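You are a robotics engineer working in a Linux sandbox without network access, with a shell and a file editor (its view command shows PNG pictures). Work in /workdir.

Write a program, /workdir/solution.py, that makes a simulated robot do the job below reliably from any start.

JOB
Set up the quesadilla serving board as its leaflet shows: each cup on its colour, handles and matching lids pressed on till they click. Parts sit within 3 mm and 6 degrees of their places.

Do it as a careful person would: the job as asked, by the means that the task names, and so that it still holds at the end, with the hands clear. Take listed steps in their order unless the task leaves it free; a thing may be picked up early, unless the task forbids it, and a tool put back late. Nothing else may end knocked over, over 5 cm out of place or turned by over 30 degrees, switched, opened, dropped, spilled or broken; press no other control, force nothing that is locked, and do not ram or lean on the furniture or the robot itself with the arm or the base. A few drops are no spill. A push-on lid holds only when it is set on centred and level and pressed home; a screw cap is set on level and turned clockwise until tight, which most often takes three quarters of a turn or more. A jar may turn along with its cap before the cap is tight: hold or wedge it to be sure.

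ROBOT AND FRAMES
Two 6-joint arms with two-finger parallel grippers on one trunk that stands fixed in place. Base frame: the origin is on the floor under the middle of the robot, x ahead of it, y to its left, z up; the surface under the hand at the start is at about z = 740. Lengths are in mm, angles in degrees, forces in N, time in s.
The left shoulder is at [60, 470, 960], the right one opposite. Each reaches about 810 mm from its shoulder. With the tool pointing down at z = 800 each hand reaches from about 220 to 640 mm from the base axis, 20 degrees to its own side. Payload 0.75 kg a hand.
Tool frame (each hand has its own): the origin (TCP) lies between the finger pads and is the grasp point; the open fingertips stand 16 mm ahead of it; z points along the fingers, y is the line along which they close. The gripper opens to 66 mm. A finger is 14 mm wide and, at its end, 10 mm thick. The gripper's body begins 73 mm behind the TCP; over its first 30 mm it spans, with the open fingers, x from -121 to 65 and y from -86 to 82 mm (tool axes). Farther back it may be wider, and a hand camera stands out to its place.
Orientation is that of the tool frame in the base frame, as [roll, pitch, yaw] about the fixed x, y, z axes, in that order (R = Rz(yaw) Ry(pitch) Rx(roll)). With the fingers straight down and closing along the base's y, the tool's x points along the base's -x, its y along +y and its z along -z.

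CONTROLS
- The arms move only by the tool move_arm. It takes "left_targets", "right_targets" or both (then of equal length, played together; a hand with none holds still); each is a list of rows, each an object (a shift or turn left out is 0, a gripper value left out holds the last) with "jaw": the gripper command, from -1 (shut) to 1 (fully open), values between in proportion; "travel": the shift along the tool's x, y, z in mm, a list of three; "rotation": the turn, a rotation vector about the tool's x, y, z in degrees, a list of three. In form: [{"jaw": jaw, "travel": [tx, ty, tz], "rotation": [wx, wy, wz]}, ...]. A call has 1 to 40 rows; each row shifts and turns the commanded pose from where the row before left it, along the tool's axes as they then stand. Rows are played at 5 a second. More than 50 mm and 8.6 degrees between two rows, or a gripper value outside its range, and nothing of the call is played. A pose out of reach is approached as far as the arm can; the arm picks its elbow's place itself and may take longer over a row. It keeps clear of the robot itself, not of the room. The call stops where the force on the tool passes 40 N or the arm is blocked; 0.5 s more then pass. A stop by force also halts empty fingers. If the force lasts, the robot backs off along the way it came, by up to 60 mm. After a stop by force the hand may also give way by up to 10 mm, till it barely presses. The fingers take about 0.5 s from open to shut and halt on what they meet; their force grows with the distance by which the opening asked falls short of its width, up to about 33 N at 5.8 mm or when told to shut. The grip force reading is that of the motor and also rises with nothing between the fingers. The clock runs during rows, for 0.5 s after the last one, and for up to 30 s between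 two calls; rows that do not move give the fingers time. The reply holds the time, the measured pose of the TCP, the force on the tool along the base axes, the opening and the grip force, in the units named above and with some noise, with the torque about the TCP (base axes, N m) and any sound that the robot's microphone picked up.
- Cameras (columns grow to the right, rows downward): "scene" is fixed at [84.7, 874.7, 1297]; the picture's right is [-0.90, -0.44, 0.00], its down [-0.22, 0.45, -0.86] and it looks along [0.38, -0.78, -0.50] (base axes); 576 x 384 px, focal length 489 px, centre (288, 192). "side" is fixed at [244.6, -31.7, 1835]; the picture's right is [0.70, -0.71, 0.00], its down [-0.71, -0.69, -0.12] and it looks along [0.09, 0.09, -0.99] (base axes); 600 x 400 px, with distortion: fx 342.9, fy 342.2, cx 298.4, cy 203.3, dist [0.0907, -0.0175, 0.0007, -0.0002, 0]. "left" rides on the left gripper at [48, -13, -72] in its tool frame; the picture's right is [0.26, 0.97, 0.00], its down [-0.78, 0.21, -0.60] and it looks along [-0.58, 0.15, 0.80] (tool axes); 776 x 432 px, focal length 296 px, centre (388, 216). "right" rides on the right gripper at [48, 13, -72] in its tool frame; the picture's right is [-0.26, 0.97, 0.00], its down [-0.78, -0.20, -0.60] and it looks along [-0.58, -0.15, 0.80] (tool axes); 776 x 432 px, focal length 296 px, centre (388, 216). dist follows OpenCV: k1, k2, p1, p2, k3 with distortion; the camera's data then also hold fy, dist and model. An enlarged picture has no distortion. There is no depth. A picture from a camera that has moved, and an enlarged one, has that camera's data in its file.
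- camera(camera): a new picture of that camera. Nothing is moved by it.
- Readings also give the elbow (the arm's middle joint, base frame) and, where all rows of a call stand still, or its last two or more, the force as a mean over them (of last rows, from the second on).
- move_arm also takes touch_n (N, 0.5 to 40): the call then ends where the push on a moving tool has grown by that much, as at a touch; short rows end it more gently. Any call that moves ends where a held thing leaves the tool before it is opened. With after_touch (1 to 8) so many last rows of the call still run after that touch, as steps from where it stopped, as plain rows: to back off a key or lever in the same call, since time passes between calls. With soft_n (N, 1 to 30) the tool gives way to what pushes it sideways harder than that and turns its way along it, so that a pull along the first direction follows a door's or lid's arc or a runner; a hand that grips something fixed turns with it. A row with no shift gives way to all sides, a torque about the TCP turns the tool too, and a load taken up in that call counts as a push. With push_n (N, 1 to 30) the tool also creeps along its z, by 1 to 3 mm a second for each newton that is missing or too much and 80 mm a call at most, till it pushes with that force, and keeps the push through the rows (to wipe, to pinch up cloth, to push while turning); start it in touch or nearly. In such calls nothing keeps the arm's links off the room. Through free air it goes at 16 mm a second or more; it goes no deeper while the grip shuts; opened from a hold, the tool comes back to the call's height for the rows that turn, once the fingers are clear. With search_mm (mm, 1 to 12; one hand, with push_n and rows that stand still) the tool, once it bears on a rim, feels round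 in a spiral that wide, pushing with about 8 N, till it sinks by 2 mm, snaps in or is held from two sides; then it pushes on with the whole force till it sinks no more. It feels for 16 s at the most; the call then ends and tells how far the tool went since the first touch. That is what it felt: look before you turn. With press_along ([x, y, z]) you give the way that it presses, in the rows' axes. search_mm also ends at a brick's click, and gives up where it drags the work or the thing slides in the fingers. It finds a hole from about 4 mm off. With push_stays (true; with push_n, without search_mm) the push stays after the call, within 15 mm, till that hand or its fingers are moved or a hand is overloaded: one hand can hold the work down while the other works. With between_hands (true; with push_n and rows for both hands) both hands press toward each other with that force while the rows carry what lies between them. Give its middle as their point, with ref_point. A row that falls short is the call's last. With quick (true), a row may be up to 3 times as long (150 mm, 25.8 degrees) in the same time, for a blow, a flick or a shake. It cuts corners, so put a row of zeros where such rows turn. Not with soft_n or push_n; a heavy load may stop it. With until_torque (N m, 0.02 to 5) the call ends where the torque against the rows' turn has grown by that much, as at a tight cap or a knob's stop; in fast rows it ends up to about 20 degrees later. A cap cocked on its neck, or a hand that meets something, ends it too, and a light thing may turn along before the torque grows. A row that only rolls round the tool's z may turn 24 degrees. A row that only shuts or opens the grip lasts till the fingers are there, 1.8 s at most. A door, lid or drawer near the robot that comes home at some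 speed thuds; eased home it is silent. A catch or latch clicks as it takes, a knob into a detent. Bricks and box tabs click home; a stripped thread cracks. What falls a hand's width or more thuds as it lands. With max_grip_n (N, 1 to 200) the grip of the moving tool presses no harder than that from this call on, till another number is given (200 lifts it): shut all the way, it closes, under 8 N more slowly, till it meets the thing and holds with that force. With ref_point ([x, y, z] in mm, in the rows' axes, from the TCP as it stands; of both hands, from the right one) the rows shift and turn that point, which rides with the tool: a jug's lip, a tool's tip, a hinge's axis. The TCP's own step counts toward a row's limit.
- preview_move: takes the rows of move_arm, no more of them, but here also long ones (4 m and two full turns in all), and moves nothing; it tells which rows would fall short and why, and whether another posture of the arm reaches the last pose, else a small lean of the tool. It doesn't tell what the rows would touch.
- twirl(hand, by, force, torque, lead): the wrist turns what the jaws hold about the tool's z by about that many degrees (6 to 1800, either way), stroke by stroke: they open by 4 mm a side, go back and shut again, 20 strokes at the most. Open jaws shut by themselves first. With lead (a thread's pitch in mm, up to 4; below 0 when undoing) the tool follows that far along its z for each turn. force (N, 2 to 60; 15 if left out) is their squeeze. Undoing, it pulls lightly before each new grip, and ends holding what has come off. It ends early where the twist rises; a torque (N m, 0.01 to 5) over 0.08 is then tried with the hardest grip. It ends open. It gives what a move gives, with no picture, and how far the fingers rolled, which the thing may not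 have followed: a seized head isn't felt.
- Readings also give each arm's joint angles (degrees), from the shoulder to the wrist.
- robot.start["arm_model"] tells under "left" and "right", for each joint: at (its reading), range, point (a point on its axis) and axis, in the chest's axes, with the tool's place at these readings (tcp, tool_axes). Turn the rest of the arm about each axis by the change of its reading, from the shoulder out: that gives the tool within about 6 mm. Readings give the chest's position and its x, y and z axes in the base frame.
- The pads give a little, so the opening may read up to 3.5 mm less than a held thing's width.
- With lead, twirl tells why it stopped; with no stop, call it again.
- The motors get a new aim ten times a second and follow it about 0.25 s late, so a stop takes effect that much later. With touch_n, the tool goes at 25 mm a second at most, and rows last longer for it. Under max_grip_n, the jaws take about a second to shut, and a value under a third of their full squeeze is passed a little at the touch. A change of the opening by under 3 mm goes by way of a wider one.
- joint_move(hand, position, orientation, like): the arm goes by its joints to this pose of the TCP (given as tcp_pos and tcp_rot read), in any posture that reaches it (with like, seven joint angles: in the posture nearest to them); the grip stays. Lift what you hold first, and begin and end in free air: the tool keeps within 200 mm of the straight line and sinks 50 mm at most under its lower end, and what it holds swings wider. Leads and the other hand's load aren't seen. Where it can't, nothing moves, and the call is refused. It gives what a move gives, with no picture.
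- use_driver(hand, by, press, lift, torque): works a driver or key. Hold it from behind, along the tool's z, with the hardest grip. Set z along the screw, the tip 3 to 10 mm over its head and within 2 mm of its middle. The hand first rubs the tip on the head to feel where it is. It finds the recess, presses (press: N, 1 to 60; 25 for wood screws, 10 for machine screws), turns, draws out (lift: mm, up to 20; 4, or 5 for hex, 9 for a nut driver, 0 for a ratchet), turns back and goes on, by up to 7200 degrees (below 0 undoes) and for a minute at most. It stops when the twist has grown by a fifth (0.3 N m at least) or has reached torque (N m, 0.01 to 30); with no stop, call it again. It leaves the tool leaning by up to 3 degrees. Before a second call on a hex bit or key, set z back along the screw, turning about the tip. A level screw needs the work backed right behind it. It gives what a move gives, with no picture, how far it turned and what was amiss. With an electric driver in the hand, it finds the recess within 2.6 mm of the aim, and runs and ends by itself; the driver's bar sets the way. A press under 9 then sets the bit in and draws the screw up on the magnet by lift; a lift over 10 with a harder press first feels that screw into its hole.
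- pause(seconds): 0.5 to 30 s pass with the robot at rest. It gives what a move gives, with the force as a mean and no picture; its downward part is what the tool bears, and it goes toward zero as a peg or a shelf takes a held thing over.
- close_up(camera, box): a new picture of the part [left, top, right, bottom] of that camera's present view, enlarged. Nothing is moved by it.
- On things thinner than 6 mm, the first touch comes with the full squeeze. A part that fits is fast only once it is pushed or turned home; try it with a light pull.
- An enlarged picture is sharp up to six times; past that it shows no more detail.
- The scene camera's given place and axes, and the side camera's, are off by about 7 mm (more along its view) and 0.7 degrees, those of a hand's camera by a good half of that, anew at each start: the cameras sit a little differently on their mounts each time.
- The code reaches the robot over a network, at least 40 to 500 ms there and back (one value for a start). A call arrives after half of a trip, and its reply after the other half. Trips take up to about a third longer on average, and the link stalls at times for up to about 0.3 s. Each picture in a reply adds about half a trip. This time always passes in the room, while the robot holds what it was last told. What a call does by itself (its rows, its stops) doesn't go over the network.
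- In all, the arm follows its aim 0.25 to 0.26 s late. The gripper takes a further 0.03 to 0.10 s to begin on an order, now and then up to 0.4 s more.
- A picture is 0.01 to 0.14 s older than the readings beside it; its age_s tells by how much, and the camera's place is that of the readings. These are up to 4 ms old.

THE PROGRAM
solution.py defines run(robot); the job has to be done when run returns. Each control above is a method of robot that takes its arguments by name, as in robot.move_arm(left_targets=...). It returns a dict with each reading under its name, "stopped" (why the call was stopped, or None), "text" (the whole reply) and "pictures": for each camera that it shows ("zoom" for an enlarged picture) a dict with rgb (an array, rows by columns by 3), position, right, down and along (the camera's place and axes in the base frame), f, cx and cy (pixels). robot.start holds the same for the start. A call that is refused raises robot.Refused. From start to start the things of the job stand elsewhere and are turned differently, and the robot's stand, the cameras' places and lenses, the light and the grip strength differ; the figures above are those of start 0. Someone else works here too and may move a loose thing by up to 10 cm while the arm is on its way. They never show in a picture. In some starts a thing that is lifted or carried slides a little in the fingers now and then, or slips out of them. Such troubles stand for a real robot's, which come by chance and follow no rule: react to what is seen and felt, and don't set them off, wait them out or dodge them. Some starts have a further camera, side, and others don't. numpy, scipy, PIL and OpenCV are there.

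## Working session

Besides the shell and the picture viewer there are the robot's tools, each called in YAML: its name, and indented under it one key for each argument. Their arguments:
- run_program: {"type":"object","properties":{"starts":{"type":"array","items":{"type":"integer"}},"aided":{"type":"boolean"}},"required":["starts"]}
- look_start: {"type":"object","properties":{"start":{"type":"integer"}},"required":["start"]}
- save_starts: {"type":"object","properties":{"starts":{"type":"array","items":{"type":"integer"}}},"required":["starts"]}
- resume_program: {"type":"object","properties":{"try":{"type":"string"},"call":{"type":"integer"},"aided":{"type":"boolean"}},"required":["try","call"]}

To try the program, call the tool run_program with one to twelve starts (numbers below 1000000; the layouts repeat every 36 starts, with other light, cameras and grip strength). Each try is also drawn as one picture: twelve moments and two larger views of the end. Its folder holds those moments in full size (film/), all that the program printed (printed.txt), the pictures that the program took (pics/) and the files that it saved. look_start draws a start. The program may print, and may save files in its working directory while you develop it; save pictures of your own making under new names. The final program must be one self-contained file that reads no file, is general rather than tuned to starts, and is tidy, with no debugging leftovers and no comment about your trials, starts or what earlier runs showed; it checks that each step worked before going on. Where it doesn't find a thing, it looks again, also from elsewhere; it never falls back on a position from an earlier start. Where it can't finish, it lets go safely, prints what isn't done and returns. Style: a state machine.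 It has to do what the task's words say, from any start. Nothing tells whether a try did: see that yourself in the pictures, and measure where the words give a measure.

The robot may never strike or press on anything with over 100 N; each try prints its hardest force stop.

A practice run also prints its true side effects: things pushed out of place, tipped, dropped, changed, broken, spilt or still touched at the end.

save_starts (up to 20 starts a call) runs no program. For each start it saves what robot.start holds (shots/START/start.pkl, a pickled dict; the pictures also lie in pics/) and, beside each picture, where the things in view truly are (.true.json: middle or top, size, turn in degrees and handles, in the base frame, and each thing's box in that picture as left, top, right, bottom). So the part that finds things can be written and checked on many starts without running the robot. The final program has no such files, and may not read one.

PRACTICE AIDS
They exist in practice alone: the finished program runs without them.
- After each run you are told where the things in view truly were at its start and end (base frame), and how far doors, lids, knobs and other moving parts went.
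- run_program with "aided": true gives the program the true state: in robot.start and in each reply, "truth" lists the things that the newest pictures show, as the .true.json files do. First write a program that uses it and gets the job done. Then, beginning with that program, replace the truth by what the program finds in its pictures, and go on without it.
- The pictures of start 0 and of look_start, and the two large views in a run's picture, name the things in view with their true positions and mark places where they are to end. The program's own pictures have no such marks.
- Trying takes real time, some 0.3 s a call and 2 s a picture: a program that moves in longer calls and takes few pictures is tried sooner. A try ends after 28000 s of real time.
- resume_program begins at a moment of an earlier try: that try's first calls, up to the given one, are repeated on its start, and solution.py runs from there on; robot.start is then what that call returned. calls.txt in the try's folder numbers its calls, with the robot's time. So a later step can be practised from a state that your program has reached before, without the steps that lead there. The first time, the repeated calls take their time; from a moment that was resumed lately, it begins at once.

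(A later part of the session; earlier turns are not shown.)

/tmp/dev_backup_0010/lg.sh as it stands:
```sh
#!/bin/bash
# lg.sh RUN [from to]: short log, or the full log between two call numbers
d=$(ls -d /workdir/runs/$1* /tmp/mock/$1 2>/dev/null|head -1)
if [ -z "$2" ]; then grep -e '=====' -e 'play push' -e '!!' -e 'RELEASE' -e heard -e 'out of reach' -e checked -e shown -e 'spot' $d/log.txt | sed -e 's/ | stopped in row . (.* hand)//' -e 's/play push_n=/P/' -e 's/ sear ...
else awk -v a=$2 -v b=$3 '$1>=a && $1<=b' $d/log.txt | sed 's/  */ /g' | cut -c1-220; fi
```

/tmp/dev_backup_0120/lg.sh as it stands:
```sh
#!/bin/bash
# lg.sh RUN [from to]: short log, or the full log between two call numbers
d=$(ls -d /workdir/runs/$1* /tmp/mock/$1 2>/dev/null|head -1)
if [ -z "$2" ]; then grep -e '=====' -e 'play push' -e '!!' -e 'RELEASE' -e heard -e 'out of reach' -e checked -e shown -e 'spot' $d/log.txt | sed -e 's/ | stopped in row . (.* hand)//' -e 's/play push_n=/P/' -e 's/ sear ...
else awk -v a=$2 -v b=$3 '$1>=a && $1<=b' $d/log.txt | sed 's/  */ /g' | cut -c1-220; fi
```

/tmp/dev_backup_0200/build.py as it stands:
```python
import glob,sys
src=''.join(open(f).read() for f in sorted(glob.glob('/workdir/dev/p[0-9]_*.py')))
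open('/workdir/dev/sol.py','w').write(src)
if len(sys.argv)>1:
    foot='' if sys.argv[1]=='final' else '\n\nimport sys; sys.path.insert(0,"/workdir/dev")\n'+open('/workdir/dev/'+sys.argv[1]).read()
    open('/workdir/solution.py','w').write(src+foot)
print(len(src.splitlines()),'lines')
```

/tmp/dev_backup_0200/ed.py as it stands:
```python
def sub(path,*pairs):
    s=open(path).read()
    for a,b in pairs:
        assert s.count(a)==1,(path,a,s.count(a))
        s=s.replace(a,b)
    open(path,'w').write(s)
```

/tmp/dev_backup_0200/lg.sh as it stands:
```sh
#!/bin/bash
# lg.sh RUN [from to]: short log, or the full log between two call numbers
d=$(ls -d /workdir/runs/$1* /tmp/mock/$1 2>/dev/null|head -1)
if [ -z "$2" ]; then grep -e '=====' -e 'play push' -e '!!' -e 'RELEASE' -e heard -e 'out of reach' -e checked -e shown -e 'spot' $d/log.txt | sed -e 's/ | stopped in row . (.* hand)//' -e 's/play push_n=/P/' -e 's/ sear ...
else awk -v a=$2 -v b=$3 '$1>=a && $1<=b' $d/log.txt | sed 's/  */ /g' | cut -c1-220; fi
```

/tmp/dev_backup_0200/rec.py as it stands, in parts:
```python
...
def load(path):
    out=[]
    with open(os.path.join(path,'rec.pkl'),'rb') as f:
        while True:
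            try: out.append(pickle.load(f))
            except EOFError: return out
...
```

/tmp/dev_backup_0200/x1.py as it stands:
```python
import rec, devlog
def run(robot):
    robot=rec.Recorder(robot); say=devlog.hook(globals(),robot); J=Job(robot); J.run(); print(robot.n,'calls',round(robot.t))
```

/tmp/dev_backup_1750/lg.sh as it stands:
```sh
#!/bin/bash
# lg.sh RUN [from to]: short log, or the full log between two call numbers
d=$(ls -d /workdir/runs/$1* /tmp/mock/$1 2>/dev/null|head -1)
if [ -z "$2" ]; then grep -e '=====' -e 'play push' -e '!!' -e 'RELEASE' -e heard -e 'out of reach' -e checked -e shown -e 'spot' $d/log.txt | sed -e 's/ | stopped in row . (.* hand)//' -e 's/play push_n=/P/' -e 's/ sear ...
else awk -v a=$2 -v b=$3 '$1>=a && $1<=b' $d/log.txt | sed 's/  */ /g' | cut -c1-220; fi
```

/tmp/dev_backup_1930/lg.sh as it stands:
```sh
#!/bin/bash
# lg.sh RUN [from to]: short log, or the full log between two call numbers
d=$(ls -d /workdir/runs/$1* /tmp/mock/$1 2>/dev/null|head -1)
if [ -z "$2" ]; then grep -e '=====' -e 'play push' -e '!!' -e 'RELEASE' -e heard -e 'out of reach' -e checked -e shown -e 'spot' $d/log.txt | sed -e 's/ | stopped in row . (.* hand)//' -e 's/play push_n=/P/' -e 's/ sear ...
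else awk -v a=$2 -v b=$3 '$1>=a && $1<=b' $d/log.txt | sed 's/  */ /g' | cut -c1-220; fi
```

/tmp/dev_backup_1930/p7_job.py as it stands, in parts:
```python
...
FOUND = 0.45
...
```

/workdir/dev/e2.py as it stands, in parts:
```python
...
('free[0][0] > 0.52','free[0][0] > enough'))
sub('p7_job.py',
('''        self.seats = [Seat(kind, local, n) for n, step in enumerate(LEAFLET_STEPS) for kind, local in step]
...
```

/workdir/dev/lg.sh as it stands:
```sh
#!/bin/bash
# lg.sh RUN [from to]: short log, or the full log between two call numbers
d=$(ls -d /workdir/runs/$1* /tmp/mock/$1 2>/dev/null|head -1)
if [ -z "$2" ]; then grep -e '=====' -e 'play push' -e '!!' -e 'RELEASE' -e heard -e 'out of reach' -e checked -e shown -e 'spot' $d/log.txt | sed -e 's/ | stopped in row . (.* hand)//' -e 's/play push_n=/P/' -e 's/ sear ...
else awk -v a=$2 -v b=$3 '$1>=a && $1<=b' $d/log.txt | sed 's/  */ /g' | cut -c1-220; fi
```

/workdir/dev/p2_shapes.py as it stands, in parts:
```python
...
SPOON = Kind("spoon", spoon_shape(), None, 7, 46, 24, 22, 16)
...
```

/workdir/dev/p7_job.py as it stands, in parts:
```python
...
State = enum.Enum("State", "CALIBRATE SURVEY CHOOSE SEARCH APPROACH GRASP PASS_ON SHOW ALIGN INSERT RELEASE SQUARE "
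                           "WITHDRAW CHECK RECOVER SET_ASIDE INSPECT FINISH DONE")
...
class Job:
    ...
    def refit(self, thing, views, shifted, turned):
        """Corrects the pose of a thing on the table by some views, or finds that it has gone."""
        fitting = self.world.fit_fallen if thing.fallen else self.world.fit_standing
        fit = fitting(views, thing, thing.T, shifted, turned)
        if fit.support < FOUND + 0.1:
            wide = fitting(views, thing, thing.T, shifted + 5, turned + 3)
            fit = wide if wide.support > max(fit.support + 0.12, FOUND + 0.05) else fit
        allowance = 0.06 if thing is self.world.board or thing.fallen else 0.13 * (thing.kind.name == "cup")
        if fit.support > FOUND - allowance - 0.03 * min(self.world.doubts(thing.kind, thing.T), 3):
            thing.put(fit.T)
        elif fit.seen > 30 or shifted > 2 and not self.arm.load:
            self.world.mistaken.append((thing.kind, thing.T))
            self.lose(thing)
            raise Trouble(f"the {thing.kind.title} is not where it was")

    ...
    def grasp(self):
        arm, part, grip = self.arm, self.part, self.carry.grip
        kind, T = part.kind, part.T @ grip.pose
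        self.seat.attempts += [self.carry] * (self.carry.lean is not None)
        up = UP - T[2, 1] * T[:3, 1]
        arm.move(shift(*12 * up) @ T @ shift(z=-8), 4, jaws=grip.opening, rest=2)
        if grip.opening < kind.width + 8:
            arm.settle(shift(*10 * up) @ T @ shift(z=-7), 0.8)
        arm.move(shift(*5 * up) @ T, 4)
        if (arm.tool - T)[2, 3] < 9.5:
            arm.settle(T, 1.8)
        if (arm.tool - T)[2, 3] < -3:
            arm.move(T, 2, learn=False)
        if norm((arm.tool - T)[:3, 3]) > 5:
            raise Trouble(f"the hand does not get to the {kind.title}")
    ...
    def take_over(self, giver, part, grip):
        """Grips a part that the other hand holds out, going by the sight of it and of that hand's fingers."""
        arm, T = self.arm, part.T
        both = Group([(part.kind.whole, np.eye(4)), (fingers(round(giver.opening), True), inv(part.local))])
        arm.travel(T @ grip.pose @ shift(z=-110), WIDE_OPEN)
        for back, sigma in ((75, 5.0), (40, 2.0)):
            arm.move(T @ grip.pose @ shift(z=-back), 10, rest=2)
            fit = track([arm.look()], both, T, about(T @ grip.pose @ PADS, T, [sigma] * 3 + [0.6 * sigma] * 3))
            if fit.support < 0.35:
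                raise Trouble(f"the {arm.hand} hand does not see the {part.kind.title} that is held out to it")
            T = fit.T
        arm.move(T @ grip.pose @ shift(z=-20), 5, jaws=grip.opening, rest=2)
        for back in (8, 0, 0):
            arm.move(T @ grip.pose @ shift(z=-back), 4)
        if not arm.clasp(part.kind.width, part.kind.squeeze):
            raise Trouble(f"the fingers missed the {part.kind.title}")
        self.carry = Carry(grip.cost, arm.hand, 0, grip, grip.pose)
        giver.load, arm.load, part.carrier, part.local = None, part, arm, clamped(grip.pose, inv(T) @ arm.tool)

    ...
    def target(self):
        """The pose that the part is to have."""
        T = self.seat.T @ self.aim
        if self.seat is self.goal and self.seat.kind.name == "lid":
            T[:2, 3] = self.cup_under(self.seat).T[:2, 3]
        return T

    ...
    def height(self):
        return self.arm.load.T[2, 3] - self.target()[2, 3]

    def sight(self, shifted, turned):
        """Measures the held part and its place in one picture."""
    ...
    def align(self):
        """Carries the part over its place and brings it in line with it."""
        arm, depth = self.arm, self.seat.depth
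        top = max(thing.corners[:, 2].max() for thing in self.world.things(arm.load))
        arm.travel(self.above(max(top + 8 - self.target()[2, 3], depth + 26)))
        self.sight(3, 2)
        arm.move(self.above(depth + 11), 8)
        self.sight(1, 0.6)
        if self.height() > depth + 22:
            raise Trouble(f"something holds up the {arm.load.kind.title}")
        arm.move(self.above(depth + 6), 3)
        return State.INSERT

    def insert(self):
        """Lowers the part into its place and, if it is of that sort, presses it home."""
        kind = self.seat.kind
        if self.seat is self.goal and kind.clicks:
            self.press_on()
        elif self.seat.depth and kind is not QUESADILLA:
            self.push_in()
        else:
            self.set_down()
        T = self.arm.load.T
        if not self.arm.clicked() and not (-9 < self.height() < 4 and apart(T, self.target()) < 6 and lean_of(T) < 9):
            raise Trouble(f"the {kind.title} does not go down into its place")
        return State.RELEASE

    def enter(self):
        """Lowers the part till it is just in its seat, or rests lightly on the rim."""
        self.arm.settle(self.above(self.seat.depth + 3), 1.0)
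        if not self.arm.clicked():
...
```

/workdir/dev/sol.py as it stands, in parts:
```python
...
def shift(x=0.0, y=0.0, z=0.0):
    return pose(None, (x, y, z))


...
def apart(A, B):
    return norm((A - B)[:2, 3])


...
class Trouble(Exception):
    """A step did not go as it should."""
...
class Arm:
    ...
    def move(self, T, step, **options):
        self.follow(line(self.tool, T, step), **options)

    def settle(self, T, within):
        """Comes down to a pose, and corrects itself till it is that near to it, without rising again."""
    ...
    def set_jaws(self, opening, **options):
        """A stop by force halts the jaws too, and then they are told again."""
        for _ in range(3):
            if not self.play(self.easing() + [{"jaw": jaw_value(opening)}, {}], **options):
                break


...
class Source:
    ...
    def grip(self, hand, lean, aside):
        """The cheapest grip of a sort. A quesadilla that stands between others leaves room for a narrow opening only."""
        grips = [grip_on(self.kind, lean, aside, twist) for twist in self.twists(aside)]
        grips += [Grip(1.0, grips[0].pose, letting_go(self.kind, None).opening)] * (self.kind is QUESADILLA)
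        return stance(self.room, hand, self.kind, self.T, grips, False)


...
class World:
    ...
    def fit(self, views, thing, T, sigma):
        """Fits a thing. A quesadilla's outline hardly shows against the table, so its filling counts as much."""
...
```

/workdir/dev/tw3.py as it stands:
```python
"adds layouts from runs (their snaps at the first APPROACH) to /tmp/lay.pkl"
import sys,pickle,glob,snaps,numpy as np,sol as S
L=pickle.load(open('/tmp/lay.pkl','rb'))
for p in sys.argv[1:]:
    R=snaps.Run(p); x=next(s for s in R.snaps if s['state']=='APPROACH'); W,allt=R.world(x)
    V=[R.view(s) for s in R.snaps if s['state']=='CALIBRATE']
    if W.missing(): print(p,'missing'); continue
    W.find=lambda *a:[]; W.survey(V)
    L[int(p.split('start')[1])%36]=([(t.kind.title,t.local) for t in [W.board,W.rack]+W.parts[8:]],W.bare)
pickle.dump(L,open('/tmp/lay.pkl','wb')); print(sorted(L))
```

```bash
cd /workdir/dev; cat > e.py <<'EOF'
from ed import sub
sub('p7_job.py',
('''4, jaws=grip.opening, rest=2)
        if grip.opening < kind.width + 8:''','''4, jaws=grip.opening, rest=2, max_grip_n=200)
        if abs(arm.opening - grip.opening) > 2:
            arm.set_jaws(grip.opening)
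        if grip.opening < kind.width + 8:'''),
('''            raise Trouble(f"the {kind.title} does not go down into its place")
        return State.RELEASE
''','''            raise Trouble(f"the {kind.title} does not go down into its place")
        if kind is SPOON and self.seat.depth:
            aside = (self.target() - T) @ (0, 0, SPOON.grip_z, 1)
            self.arm.settle(shift(*aside[:2]) @ self.arm.tool, 1.3)
        return State.RELEASE
'''),
('''            self.sight(1, 0.6)
        if self.seat.kind is SPOON and self.height() < 4:
            aside = (self.target() - self.arm.load.T) @ (0, 0, SPOON.grip_z, 1)
            self.arm.settle(shift(*aside[:2]) @ self.arm.tool, 1.3)
''','''            self.sight(1, 0.6)
'''),
('''        if fit.support > FOUND - allowance - 0.03''','''        allowance -= 0.15 * (fit.share < 0.15 and apart(fit.T, thing.T) > 6)
        if fit.support > FOUND - allowance - 0.03'''),
('''arm.move(T @ grip.pose @ shift(z=-20), 5, jaws=grip.opening, rest=2)''','''arm.move(T @ grip.pose @ shift(z=-20), 5, jaws=grip.opening, rest=2, max_grip_n=200)'''))
EOF
python e.py; python build.py x1.py; python tw3.py /workdir/runs/031_start{28,29,30,31,32,33,34}; (OMP_NUM_THREADS=1 timeout 560 python tw2.py 1 2 > /tmp/tw.txt 2>&1); grep -c . /tmp/tw.txt; grep -e '--' -e '!' -e Error /tmp/tw.txt
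```

```text
2244 lines
[0, 1, 2, 3, 4, 5, 6, 7, 8, 9, 10, 11, 12, 13, 14, 15, 16, 17, 18, 19, 20, 21, 22, 23, 24, 25, 26, 27, 28, 29, 30, 31, 32, 33, 34]
67
21 221 handle->[671. -67.] --handle[] 54s
```

run_program:
  starts: [35,144,146,147,152,153,155,156]

```text
start 35: the program ran to its end; ended at 1523 s after 765 calls; force stops 0; side effects: none; picture: runs/032_start35/film.png
truly, at the start (base frame, mm): serving board middle [385.0, -78.0, 757.0], turned -92.0 degrees; divider middle [421.0, 244.0, 769.0], turned -103.0 degrees; divider middle [414.0, 215.0, 769.0], turned -103.0 degrees; divider middle [407.0, 185.0, 769.0], turned -103.0 degrees; divider middle [401.0, 156.0, 769.0], turned -103.0 degrees; divider middle [394.0, 127.0, 769.0], turned -103.0 degrees; dip spoon middle [341.0, 252.0, 786.0], turned -103.0 degrees; dip spoon middle [330.0, 203.0, 786.0], turned -103.0 degrees; dip spoon middle [318.0, 155.0, 786.0], turned -103.0 degrees; toasted quesadilla middle [541.0, 246.0, 770.0], turned -92.0 degrees; toasted quesadilla middle [540.0, 212.0, 770.0], turned -92.0 degrees; toasted quesadilla middle [612.0, 13.0, 766.0], turned -12.0 degrees; toasted quesadilla middle [634.0, 159.0, 766.0], turned 9.0 degrees; salsa cup middle [500.0, -299.0, 757.0], turned 70.0 degrees; sour cream cup middle [645.0, -307.0, 757.0], turned -144.0 degrees; guacamole cup middle [389.0, -312.0, 757.0], turned 45.0 degrees
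truly, at the end (base frame, mm): serving board middle [385.0, -78.0, 757.0], turned -92.0 degrees; divider middle [385.0, -83.0, 775.0], turned 88.0 degrees; divider middle [386.0, -54.0, 775.0], turned 88.0 degrees; divider middle [387.0, -25.0, 775.0], turned 88.0 degrees; divider middle [388.0, 4.0, 775.0], turned -92.0 degrees; divider middle [389.0, 33.0, 775.0], turned -92.0 degrees; dip spoon middle [382.0, -183.0, 790.0], turned -92.0 degrees; dip spoon middle [319.0, -181.0, 790.0], turned -92.0 degrees; dip spoon middle [446.0, -184.0, 790.0], turned -92.0 degrees; toasted quesadilla middle [385.0, -39.0, 790.0], turned -92.0 degrees; toasted quesadilla middle [385.0, -67.0, 790.0], turned 89.0 degrees; toasted quesadilla middle [387.0, 19.0, 790.0], turned 88.0 degrees; toasted quesadilla middle [388.0, -9.0, 790.0], turned 88.0 degrees; salsa cup middle [321.0, -130.0, 772.0], turned 114.0 degrees; sour cream cup middle [385.0, -132.0, 772.0], turned -30.0 degrees; guacamole cup middle [447.0, -133.0, 772.0], turned 42.0 degrees
765 765 calls 1264

start 144: the program ran to its end; ended at 1340 s after 745 calls; force stops 0; side effects: none; picture: runs/032_start144/film.png
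truly, at the start (base frame, mm): serving board middle [411.0, 115.0, 757.0], turned -90.0 degrees; divider middle [377.0, 463.0, 769.0], turned -87.0 degrees; divider middle [379.0, 434.0, 769.0], turned -87.0 degrees; divider middle [380.0, 404.0, 769.0], turned -87.0 degrees; divider middle [382.0, 374.0, 769.0], turned -87.0 degrees; divider middle [384.0, 344.0, 769.0], turned -87.0 degrees; dip spoon middle [298.0, 449.0, 786.0], turned -87.0 degrees; dip spoon middle [301.0, 399.0, 786.0], turned -87.0 degrees; dip spoon middle [303.0, 349.0, 786.0], turned -87.0 degrees; toasted quesadilla middle [582.0, 441.0, 770.0], turned -100.0 degrees; toasted quesadilla middle [576.0, 408.0, 770.0], turned -100.0 degrees; toasted quesadilla middle [569.0, 374.0, 770.0], turned -100.0 degrees; toasted quesadilla middle [632.0, 104.0, 766.0], turned 169.0 degrees; salsa cup middle [529.0, -165.0, 757.0], turned -138.0 degrees; sour cream cup middle [424.0, -180.0, 757.0], turned 140.0 degrees; guacamole cup middle [301.0, -278.0, 757.0], turned 14.0 degrees
truly, at the end (base frame, mm): serving board middle [412.0, 115.0, 757.0], turned -90.0 degrees; divider middle [413.0, 198.0, 775.0], turned -90.0 degrees; divider middle [413.0, 228.0, 775.0], turned -90.0 degrees; divider middle [412.0, 169.0, 775.0], turned -90.0 degrees; divider middle [412.0, 140.0, 775.0], turned -90.0 degrees; divider middle [412.0, 111.0, 775.0], turned -90.0 degrees; dip spoon middle [474.0, 10.0, 790.0], turned -90.0 degrees; dip spoon middle [348.0, 11.0, 790.0], turned -90.0 degrees; dip spoon middle [412.0, 10.0, 790.0], turned -89.0 degrees; toasted quesadilla middle [411.0, 155.0, 790.0], turned -90.0 degrees; toasted quesadilla middle [411.0, 185.0, 790.0], turned -90.0 degrees;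 toasted quesadilla middle [411.0, 127.0, 790.0], turned -90.0 degrees; toasted quesadilla middle [411.0, 212.0, 790.0], turned -91.0 degrees; salsa cup middle [347.0, 61.0, 772.0], turned -109.0 degrees; sour cream cup middle [411.0, 62.0, 772.0], turned 78.0 degrees; guacamole cup middle [475.0, 61.0, 772.0], turned -77.0 degrees
707 ALIGN: the quesadilla seems to have moved in the fingers
745 745 calls 1175

start 146: the program ran to its end; ended at 1828 s after 1058 calls; force stops 0; side effects: none; picture: runs/032_start146/film.png
truly, at the start (base frame, mm): serving board middle [381.0, -93.0, 757.0], turned -88.0 degrees; divider middle [381.0, 258.0, 769.0], turned -81.0 degrees; divider middle [385.0, 228.0, 769.0], turned -81.0 degrees; divider middle [390.0, 199.0, 769.0], turned -81.0 degrees; divider middle [395.0, 169.0, 769.0], turned -81.0 degrees; divider middle [399.0, 139.0, 769.0], turned -81.0 degrees; dip spoon middle [303.0, 236.0, 786.0], turned -81.0 degrees; dip spoon middle [311.0, 187.0, 786.0], turned -81.0 degrees; dip spoon middle [319.0, 137.0, 786.0], turned -81.0 degrees; toasted quesadilla middle [586.0, 220.0, 770.0], turned -93.0 degrees; toasted quesadilla middle [528.0, -12.0, 766.0], turned 1.0 degrees; toasted quesadilla middle [497.0, 162.0, 766.0], turned 4.0 degrees; toasted quesadilla middle [581.0, 118.0, 770.0], turned -93.0 degrees; salsa cup middle [420.0, -402.0, 757.0], turned 147.0 degrees; sour cream cup middle [699.0, -349.0, 757.0], turned 46.0 degrees; guacamole cup middle [501.0, -520.0, 757.0], turned 111.0 degrees
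truly, at the end (base frame, mm): serving board middle [382.0, -95.0, 757.0], turned -88.0 degrees; divider middle [383.0, -99.0, 775.0], turned 92.0 degrees; divider middle [382.0, -70.0, 775.0], turned 92.0 degrees; divider middle [381.0, -41.0, 775.0], turned 92.0 degrees; divider middle [380.0, -12.0, 775.0], turned -88.0 degrees; divider middle [380.0, 17.0, 775.0], turned -88.0 degrees; dip spoon middle [386.0, -200.0, 790.0], turned -89.0 degrees; dip spoon middle [323.0, -202.0, 790.0], turned -89.0 degrees; dip spoon middle [449.0, -199.0, 790.0], turned -90.0 degrees; toasted quesadilla middle [381.0, -55.0, 790.0], turned 91.0 degrees; toasted quesadilla middle [379.0, -25.0, 790.0], turned -89.0 degrees; toasted quesadilla middle [382.0, -85.0, 790.0], turned -88.0 degrees; toasted quesadilla middle [380.0, 4.0, 790.0], turned -88.0 degrees; salsa cup middle [322.0, -151.0, 772.0], turned 176.0 degrees; sour cream cup middle [385.0, -149.0, 772.0], turned -155.0 degrees; guacamole cup middle [448.0, -147.0, 772.0], turned 143.0 degrees
319 GRASP: the right arm did not get there: stopped in row 6 (right hand): the held thing left the tool; the commanded pose is now the measured one
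387 APPROACH: the red lid is not where it was
409 ALIGN: the red lid seems to have moved in the fingers
558 INSERT: the spoon seems to have moved in the fingers
649 INSERT: the spoon does not go down into its place
944 ALIGN: the quesadilla seems to have moved in the fingers
1058 1058 calls 1575

start 147: the program ran to its end; ended at 1805 s after 986 calls; force stops 0; side effects: none; picture: runs/032_start147/film.png
truly, at the start (base frame, mm): serving board middle [395.0, -80.0, 757.0], turned -90.0 degrees; divider middle [392.0, 251.0, 769.0], turned -87.0 degrees; divider middle [394.0, 221.0, 769.0], turned -87.0 degrees; divider middle [396.0, 191.0, 769.0], turned -87.0 degrees; divider middle [397.0, 161.0, 769.0], turned -87.0 degrees; divider middle [399.0, 131.0, 769.0], turned -87.0 degrees; dip spoon middle [313.0, 236.0, 786.0], turned -87.0 degrees; dip spoon middle [316.0, 186.0, 786.0], turned -87.0 degrees; dip spoon middle [319.0, 136.0, 786.0], turned -87.0 degrees; toasted quesadilla middle [570.0, -40.0, 766.0], turned -28.0 degrees; toasted quesadilla middle [663.0, 225.0, 766.0], turned -140.0 degrees; toasted quesadilla middle [515.0, 173.0, 770.0], turned -95.0 degrees; toasted quesadilla middle [587.0, 60.0, 766.0], turned -62.0 degrees; salsa cup middle [459.0, -341.0, 757.0], turned 105.0 degrees; sour cream cup middle [595.0, -172.0, 757.0], turned -111.0 degrees; guacamole cup middle [305.0, -281.0, 757.0], turned -7.0 degrees
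truly, at the end (base frame, mm): serving board middle [395.0, -80.0, 757.0], turned -90.0 degrees; divider middle [395.0, -84.0, 775.0], turned -90.0 degrees; divider middle [395.0, -56.0, 775.0], turned 90.0 degrees; divider middle [394.0, -27.0, 775.0], turned 90.0 degrees; divider middle [394.0, 3.0, 775.0], turned -90.0 degrees; divider middle [395.0, 31.0, 775.0], turned -90.0 degrees; dip spoon middle [395.0, -186.0, 790.0], turned -90.0 degrees; dip spoon middle [333.0, -186.0, 790.0], turned -91.0 degrees; dip spoon middle [458.0, -186.0, 790.0], turned -90.0 degrees; toasted quesadilla middle [394.0, -12.0, 790.0], turned -89.0 degrees; toasted quesadilla middle [395.0, 17.0, 790.0], turned -90.0 degrees; toasted quesadilla middle [395.0, -70.0, 790.0], turned 90.0 degrees; toasted quesadilla middle [394.0, -41.0, 790.0], turned 90.0 degrees; salsa cup middle [332.0, -134.0, 772.0], turned 138.0 degrees; sour cream cup middle [396.0, -134.0, 772.0], turned -6.0 degrees; guacamole cup middle [459.0, -134.0, 772.0], turned -23.0 degrees
864 INSERT: the quesadilla seems to have moved in the fingers
986 986 calls 1491

start 152: the program ran to its end; ended at 1254 s after 760 calls; force stops 0; side effects: none; picture: runs/032_start152/film.png
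truly, at the start (base frame, mm): serving board middle [424.0, 83.0, 757.0], turned -88.0 degrees; divider middle [448.0, 414.0, 769.0], turned -91.0 degrees; divider middle [447.0, 384.0, 769.0], turned -91.0 degrees; divider middle [447.0, 354.0, 769.0], turned -91.0 degrees; divider middle [447.0, 324.0, 769.0], turned -91.0 degrees; divider middle [446.0, 294.0, 769.0], turned -91.0 degrees; dip spoon middle [367.0, 405.0, 786.0], turned -91.0 degrees; dip spoon middle [367.0, 355.0, 786.0], turned -91.0 degrees; dip spoon middle [367.0, 305.0, 786.0], turned -91.0 degrees; toasted quesadilla middle [598.0, 438.0, 766.0], turned 93.0 degrees; toasted quesadilla middle [685.0, 321.0, 766.0], turned -12.0 degrees; toasted quesadilla middle [600.0, 318.0, 770.0], turned -90.0 degrees; toasted quesadilla middle [600.0, 284.0, 770.0], turned -90.0 degrees; salsa cup middle [502.0, -141.0, 757.0], turned -126.0 degrees; sour cream cup middle [654.0, 78.0, 757.0], turned 120.0 degrees; guacamole cup middle [373.0, -135.0, 757.0], turned 174.0 degrees
truly, at the end (base frame, mm): serving board middle [421.0, 82.0, 757.0], turned -88.0 degrees; divider middle [421.0, 78.0, 775.0], turned -88.0 degrees; divider middle [420.0, 107.0, 775.0], turned -88.0 degrees; divider middle [420.0, 136.0, 775.0], turned -88.0 degrees; divider middle [419.0, 165.0, 775.0], turned -88.0 degrees; divider middle [418.0, 194.0, 775.0], turned -88.0 degrees; dip spoon middle [424.0, -23.0, 790.0], turned -87.0 degrees; dip spoon middle [487.0, -20.0, 790.0], turned -84.0 degrees; dip spoon middle [362.0, -25.0, 790.0], turned -89.0 degrees; toasted quesadilla middle [421.0, 92.0, 790.0], turned 92.0 degrees; toasted quesadilla middle [416.0, 179.0, 790.0], turned 91.0 degrees; toasted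 quesadilla middle [420.0, 121.0, 790.0], turned -88.0 degrees; toasted quesadilla middle [420.0, 151.0, 790.0], turned -88.0 degrees; salsa cup middle [360.0, 27.0, 772.0], turned -94.0 degrees; sour cream cup middle [423.0, 28.0, 772.0], turned 163.0 degrees; guacamole cup middle [485.0, 31.0, 772.0], turned -123.0 degrees
102 INSERT: the handle did not click
327 INSERT: the white cup seems to have moved in the fingers
686 ALIGN: the quesadilla seems to have moved in the fingers
760 760 calls 1156

start 153: the program ran to its end; ended at 1408 s after 826 calls; force stops 0; side effects: none; picture: runs/032_start153/film.png
truly, at the start (base frame, mm): serving board middle [425.0, 54.0, 757.0], turned -90.0 degrees; divider middle [424.0, 418.0, 769.0], turned -91.0 degrees; divider middle [423.0, 388.0, 769.0], turned -91.0 degrees; divider middle [423.0, 358.0, 769.0], turned -91.0 degrees; divider middle [423.0, 328.0, 769.0], turned -91.0 degrees; divider middle [422.0, 298.0, 769.0], turned -91.0 degrees; dip spoon middle [344.0, 409.0, 786.0], turned -91.0 degrees; dip spoon middle [343.0, 359.0, 786.0], turned -91.0 degrees; dip spoon middle [342.0, 309.0, 786.0], turned -91.0 degrees; toasted quesadilla middle [504.0, 329.0, 766.0], turned 176.0 degrees; toasted quesadilla middle [664.0, 73.0, 766.0], turned 102.0 degrees; toasted quesadilla middle [616.0, 294.0, 770.0], turned -95.0 degrees; toasted quesadilla middle [614.0, 260.0, 770.0], turned -95.0 degrees; salsa cup middle [474.0, -155.0, 757.0], turned 87.0 degrees; sour cream cup middle [723.0, -178.0, 757.0], turned 117.0 degrees; guacamole cup middle [393.0, -208.0, 757.0], turned 129.0 degrees
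truly, at the end (base frame, mm): serving board middle [425.0, 53.0, 757.0], turned -90.0 degrees; divider middle [425.0, 78.0, 775.0], turned -90.0 degrees; divider middle [425.0, 107.0, 775.0], turned -90.0 degrees; divider middle [425.0, 136.0, 775.0], turned -90.0 degrees; divider middle [425.0, 165.0, 775.0], turned -90.0 degrees; divider middle [425.0, 50.0, 775.0], turned -90.0 degrees; dip spoon middle [488.0, -51.0, 790.0], turned -90.0 degrees; dip spoon middle [362.0, -52.0, 790.0], turned -90.0 degrees; dip spoon middle [425.0, -52.0, 790.0], turned -90.0 degrees; toasted quesadilla middle [424.0, 64.0, 790.0], turned -90.0 degrees; toasted quesadilla middle [425.0, 150.0, 790.0], turned 90.0 degrees; toasted quesadilla middle [425.0, 93.0, 790.0], turned -90.0 degrees; toasted quesadilla middle [424.0, 122.0, 790.0], turned -90.0 degrees; salsa cup middle [362.0, 1.0, 772.0], turned 125.0 degrees; sour cream cup middle [425.0, 1.0, 772.0], turned 100.0 degrees; guacamole cup middle [488.0, 0.0, 772.0], turned 68.0 degrees
242 INSERT: the divider does not go down into its place
285 GRASP: the right arm did not get there: stopped in row 6 (right hand): the held thing left the tool; the commanded pose is now the measured one
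303 APPROACH: the red cup is not where it was
557 ALIGN: the spoon seems to have moved in the fingers
826 826 calls 1213

start 155: the program ran to its end; ended at 1359 s after 755 calls; force stops 0; side effects: none; picture: runs/032_start155/film.png
truly, at the start (base frame, mm): serving board middle [379.0, 26.0, 757.0], turned -92.0 degrees; divider middle [393.0, 347.0, 769.0], turned -89.0 degrees; divider middle [394.0, 317.0, 769.0], turned -89.0 degrees; divider middle [394.0, 287.0, 769.0], turned -89.0 degrees; divider middle [395.0, 257.0, 769.0], turned -89.0 degrees; divider middle [395.0, 227.0, 769.0], turned -89.0 degrees; dip spoon middle [313.0, 335.0, 786.0], turned -89.0 degrees; dip spoon middle [314.0, 285.0, 786.0], turned -89.0 degrees; dip spoon middle [315.0, 235.0, 786.0], turned -89.0 degrees; toasted quesadilla middle [590.0, 129.0, 766.0], turned 163.0 degrees; toasted quesadilla middle [544.0, 139.0, 766.0], turned -2.0 degrees; toasted quesadilla middle [477.0, 312.0, 766.0], turned -175.0 degrees; toasted quesadilla middle [641.0, 280.0, 766.0], turned -7.0 degrees; salsa cup middle [681.0, -189.0, 757.0], turned -114.0 degrees; sour cream cup middle [562.0, -254.0, 757.0], turned -4.0 degrees; guacamole cup middle [321.0, -221.0, 757.0], turned -166.0 degrees
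truly, at the end (base frame, mm): serving board middle [379.0, 26.0, 757.0], turned -92.0 degrees; divider middle [380.0, 51.0, 775.0], turned -92.0 degrees; divider middle [381.0, 80.0, 775.0], turned -92.0 degrees; divider middle [382.0, 109.0, 775.0], turned -92.0 degrees; divider middle [383.0, 138.0, 775.0], turned -92.0 degrees; divider middle [380.0, 22.0, 775.0], turned -92.0 degrees; dip spoon middle [440.0, -81.0, 790.0], turned -91.0 degrees; dip spoon middle [311.0, -77.0, 790.0], turned -91.0 degrees; dip spoon middle [376.0, -79.0, 790.0], turned -92.0 degrees; toasted quesadilla middle [383.0, 123.0, 790.0], turned 89.0 degrees; toasted quesadilla middle [380.0, 65.0, 790.0], turned 88.0 degrees; toasted quesadilla middle [378.0, 36.0, 790.0], turned -92.0 degrees; toasted quesadilla middle [381.0, 94.0, 790.0], turned 88.0 degrees; salsa cup middle [314.0, -25.0, 772.0], turned -161.0 degrees; sour cream cup middle [378.0, -27.0, 772.0], turned 4.0 degrees; guacamole cup middle [441.0, -29.0, 772.0], turned 118.0 degrees
279 APPROACH: the white cup is not where it was
448 INSERT: the spoon seems to have moved in the fingers
599 INSERT: the quesadilla seems to have moved in the fingers
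755 755 calls 1206

start 156: the program ran to its end; ended at 1948 s after 969 calls; force stops 0; side effects: none; picture: runs/032_start156/film.png
truly, at the start (base frame, mm): serving board middle [388.0, -94.0, 757.0], turned -90.0 degrees; divider middle [429.0, 242.0, 769.0], turned -107.0 degrees; divider middle [420.0, 213.0, 769.0], turned -107.0 degrees; divider middle [412.0, 184.0, 769.0], turned -107.0 degrees; divider middle [403.0, 156.0, 769.0], turned -107.0 degrees; divider middle [395.0, 127.0, 769.0], turned -107.0 degrees; dip spoon middle [349.0, 255.0, 786.0], turned -107.0 degrees; dip spoon middle [335.0, 207.0, 786.0], turned -107.0 degrees; dip spoon middle [321.0, 159.0, 786.0], turned -107.0 degrees; toasted quesadilla middle [685.0, 160.0, 766.0], turned -11.0 degrees; toasted quesadilla middle [550.0, 202.0, 770.0], turned -90.0 degrees; toasted quesadilla middle [625.0, -70.0, 766.0], turned -172.0 degrees; toasted quesadilla middle [550.0, 134.0, 770.0], turned -90.0 degrees; salsa cup middle [418.0, -302.0, 757.0], turned 90.0 degrees; sour cream cup middle [525.0, -307.0, 757.0], turned 88.0 degrees; guacamole cup middle [309.0, -297.0, 757.0], turned 88.0 degrees
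truly, at the end (base frame, mm): serving board middle [389.0, -92.0, 757.0], turned -90.0 degrees; divider middle [390.0, -96.0, 775.0], turned 90.0 degrees; divider middle [390.0, -67.0, 775.0], turned 90.0 degrees; divider middle [389.0, -38.0, 775.0], turned 90.0 degrees; divider middle [388.0, -9.0, 775.0], turned 90.0 degrees; divider middle [389.0, 20.0, 775.0], turned -90.0 degrees; dip spoon middle [390.0, -198.0, 790.0], turned -90.0 degrees; dip spoon middle [327.0, -197.0, 790.0], turned -90.0 degrees; dip spoon middle [453.0, -197.0, 790.0], turned -91.0 degrees; toasted quesadilla middle [388.0, -24.0, 790.0], turned -90.0 degrees; toasted quesadilla middle [388.0, -81.0, 790.0], turned 91.0 degrees; toasted quesadilla middle [388.0, 6.0, 790.0], turned -89.0 degrees; toasted quesadilla middle [389.0, -52.0, 790.0], turned -90.0 degrees; salsa cup middle [327.0, -146.0, 772.0], turned 90.0 degrees; sour cream cup middle [390.0, -146.0, 772.0], turned 118.0 degrees; guacamole cup middle [453.0, -146.0, 772.0], turned 73.0 degrees
647 INSERT: the spoon does not go down into its place
969 969 calls 1609
```

```bash
cd /workdir/dev; bash lg.sh 032_start146 | awk '$1>=640' | grep -v "RELEASE" | cut -c1-120; bash lg.sh 032_start147 | awk '$1>=700' | grep -v "RELEASE" | cut -c1-120
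```

```text
646 P3 [ 382.9 -194.9 818.8] op 6.6 F [-2.1 -2.5 4.6] 
647 P7s4.0 [ 385.4 -196.8 812.8] op 6.7 F [5.8 0.9 9.1] went [2.3, -2.0, -6.0]
649 !! INSERT: the spoon does not go down into its place
661 shown spoon [-1.9 0.2 4.5 0.6 3.6 0.0]
672 P3 [ 380.7 -199.5 801.3] op 6.7 F [-3.3 -3.8 3.9] 
673 P7s4.5 [ 381.8 -196.2 794.1] op 6.9 F [-5.4 4.3 14.7] went [0.5, 2.9, -3.4]
696 checked spoon [ 0.0 0.3 0.1 0.3 -0.6 -0.8] ok 
696 ===== spoon from [303.9 186.6 743.2] to [ 50.0 -80.0] RELAY left cost 0.0 lean 0 open 31
717 P3 [310.2 131.7 798.6] op 6.8 F [-1.0 0.7 7.5] 
722 ===== spoon from [309.1 134.5 743.7] to [105.0 -63.0] right cost 3.2 lean 32 open 31
746 P3 [ 320.9 -201.8 819.1] op 6.5 F [-3.8 -1.7 4.7] 
747 P7s3.0 [ 316.0 -198.3 801.4] op 6.9 F [-2.0 -1.2 5.5] went [-5.4, 3.5, -17.8]: sank
767 checked spoon [-0.0 0.1 0.2 0.2 -0.6 -0.2] ok 
767 ===== quesadilla from [492.4 162.8 741.6] to [-85.0 -72.0] RELAY left cost 0.1 lean 0 open 25
787 shown quesadilla [-1.7 -0.3 -1.8 -0.6 0.9 0.1]
804 checked quesadilla [ 1.1 0.3 -0.2 0.2 0.0 -0.4] - 
804 ===== quesadilla from [303.5 -11.5 763.9] to [-10.5 0.0] right cost 4.6 lean 0 open 25
824 shown quesadilla [ 1.4 -0.3 -0.8 -0.2 -0.8 -0.2]
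844 checked quesadilla [-0.0 -0.2 0.0 -0.0 0.0 0.1] ok 
844 ===== quesadilla from [582.3 219.6 741.6] to [-85.0 -72.0] RELAY left cost 0.4 lean 8 open 25
864 shown quesadilla [-0.6 -0.2 0.3 -0.6 -0.3 0.3]
881 checked quesadilla [ 1.3 -0.3 -0.2 0.1 -0.0 -0.0] - 
881 ===== quesadilla from [304.4 -11.2 764.0] to [-39.5 0.0] right cost 3.2 lean 0 open 25
901 shown quesadilla [ 2.9 -0.2 -7.1 -0.2 -1.3 -0.2]
920 checked quesadilla [ 0.4 0.2 -0.0 0.1 0.0 -0.1] ok 
920 ===== quesadilla from [579.1 119.4 740.4] to [-68.5 0.0] left cost 6.7 lean 16 open 25
940 shown quesadilla [ 0.0 0.3 2.7 0.6 -0.3 0.4]
944 !! ALIGN: the quesadilla seems to have moved in the fingers
954 shown quesadilla [ 0.7 -0.1 -5.7 0.1 -2.4 0.0]
971 checked quesadilla [ 0.3 -0.1 -0.1 -0.1 0.0 -0.5] - 
971 ===== quesadilla from [303.9 -12.9 764.0] to [-97.5 0.0] left cost 2.4 lean 0 open 25
988 shown quesadilla [ 1.2 0.2 -4.2 0.7 -1.6 0.1]
1007 checked quesadilla [ 0.3 1.1 -0.1 0.0 -0.0 0.2] ok 
1007 ===== quesadilla from [519.9 -14.4 741.9] to [-68.5 0.0] right cost 8.1 lean 32 open 25
1028 shown quesadilla [ 0.8 -0.4 -2.7 -0.2 -0.7 -0.2]
1049 checked quesadilla [-1.2 0.8 -0.1 0.2 0.0 0.1] ok 
1053 checked spoon [ 0.1 0.2 0.2 0.4 -0.3 -1.3] ok 
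1053 checked spoon [ 0.0 0.5 0.2 0.6 -0.5 -1.2] ok 
1053 checked spoon [ 0.2 0.2 0.3 -0.1 -0.0 -1.3] ok 
1057 checked quesadilla [-0.3 1.1 -0.1 0.3 0.0 0.4] ok 
1057 checked quesadilla [-1.6 1.0 -0.2 0.3 -0.0 0.1] ok 
1057 checked quesadilla [ 0.6 0.3 0.1 0.1 0.0 -0.0] ok 
1057 checked quesadilla [-0.5 -0.3 0.1 -0.0 -0.0 -0.0] ok 
1058 !! 1058 calls 1575
706 shown quesadilla [-0.5 0.2 -1.3 0.3 0.5 -0.2]
725 checked quesadilla [-0.5 -0.0 -0.1 -0.0 0.0 -0.2] ok 
725 ===== quesadilla from [660.9 227.6 741.1] to [-40.0 -72.0] RELAY left cost 2.2 lean 32 open 25
746 shown quesadilla [-2.8 -0.2 -1.6 -0.3 -1.3 0.2]
763 checked quesadilla [ 1.6 0.4 -0.0 0.3 -0.0 -0.1] - 
763 ===== quesadilla from [321.4 -38.4 764.6] to [-97.5 0.0] left cost 2.9 lean 8 open 25
783 shown quesadilla [ 0.6 0.0 -0.3 -0.2 0.2 0.1]
802 checked quesadilla [-1.3 0.1 -0.1 0.2 0.0 0.3] ok 
802 ===== quesadilla from [569.8 -39.6 739.8] to [ 541.0 -295.1] RELAY right cost 2.6 lean 32 open 25
822 shown quesadilla [ 2.2 -0.3 -0.5 -0.2 -0.2 -0.3]
837 ===== quesadilla from [ 541.0 -295.1 740.0] to [-68.5 0.0] right cost 3.9 lean 0 open 25
854 shown quesadilla [-0.5 -0.2 -0.1 -0.3 -0.2 -0.2]
864 !! INSERT: the quesadilla seems to have moved in the fingers
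876 shown quesadilla [ 0.1 0.2 -0.3 0.3 -0.1 -0.1]
900 checked quesadilla [ 0.4 -0.5 -0.2 0.2 -0.0 0.2] ok 
900 ===== quesadilla from [586.4 60.5 741.7] to [-40.0 -72.0] RELAY left cost 8.4 lean 40 open 39
921 shown quesadilla [ 0.4 0.6 -0.3 0.5 1.4 0.2]
938 checked quesadilla [-3.5 -0.7 -0.1 -0.4 0.0 -0.2] - 
938 ===== quesadilla from [321.2 -36.7 764.5] to [-39.5 0.0] right cost 3.8 lean 0 open 25
958 shown quesadilla [-0.9 0.0 -0.9 0.2 0.5 -0.2]
977 checked quesadilla [-0.2 -0.3 -0.1 -0.1 0.0 -0.1] ok 
981 checked spoon [-0.0 0.3 0.1 0.2 0.0 -0.5] ok 
981 checked spoon [ 0.0 0.4 0.1 0.3 0.3 -0.5] ok 
981 checked spoon [ 0.3 0.2 0.2 -0.0 0.2 0.4] ok 
985 checked quesadilla [-1.5 0.4 -0.2 0.1 0.0 -0.5] ok 
985 checked quesadilla [ 0.4 -0.5 -0.3 0.2 0.0 0.2] ok 
985 checked quesadilla [-0.1 -0.3 -0.1 -0.1 -0.0 -0.1] ok 
985 checked quesadilla [-0.5 -0.2 -0.1 -0.1 0.0 -0.2] ok 
986 !! 986 calls 1491
```

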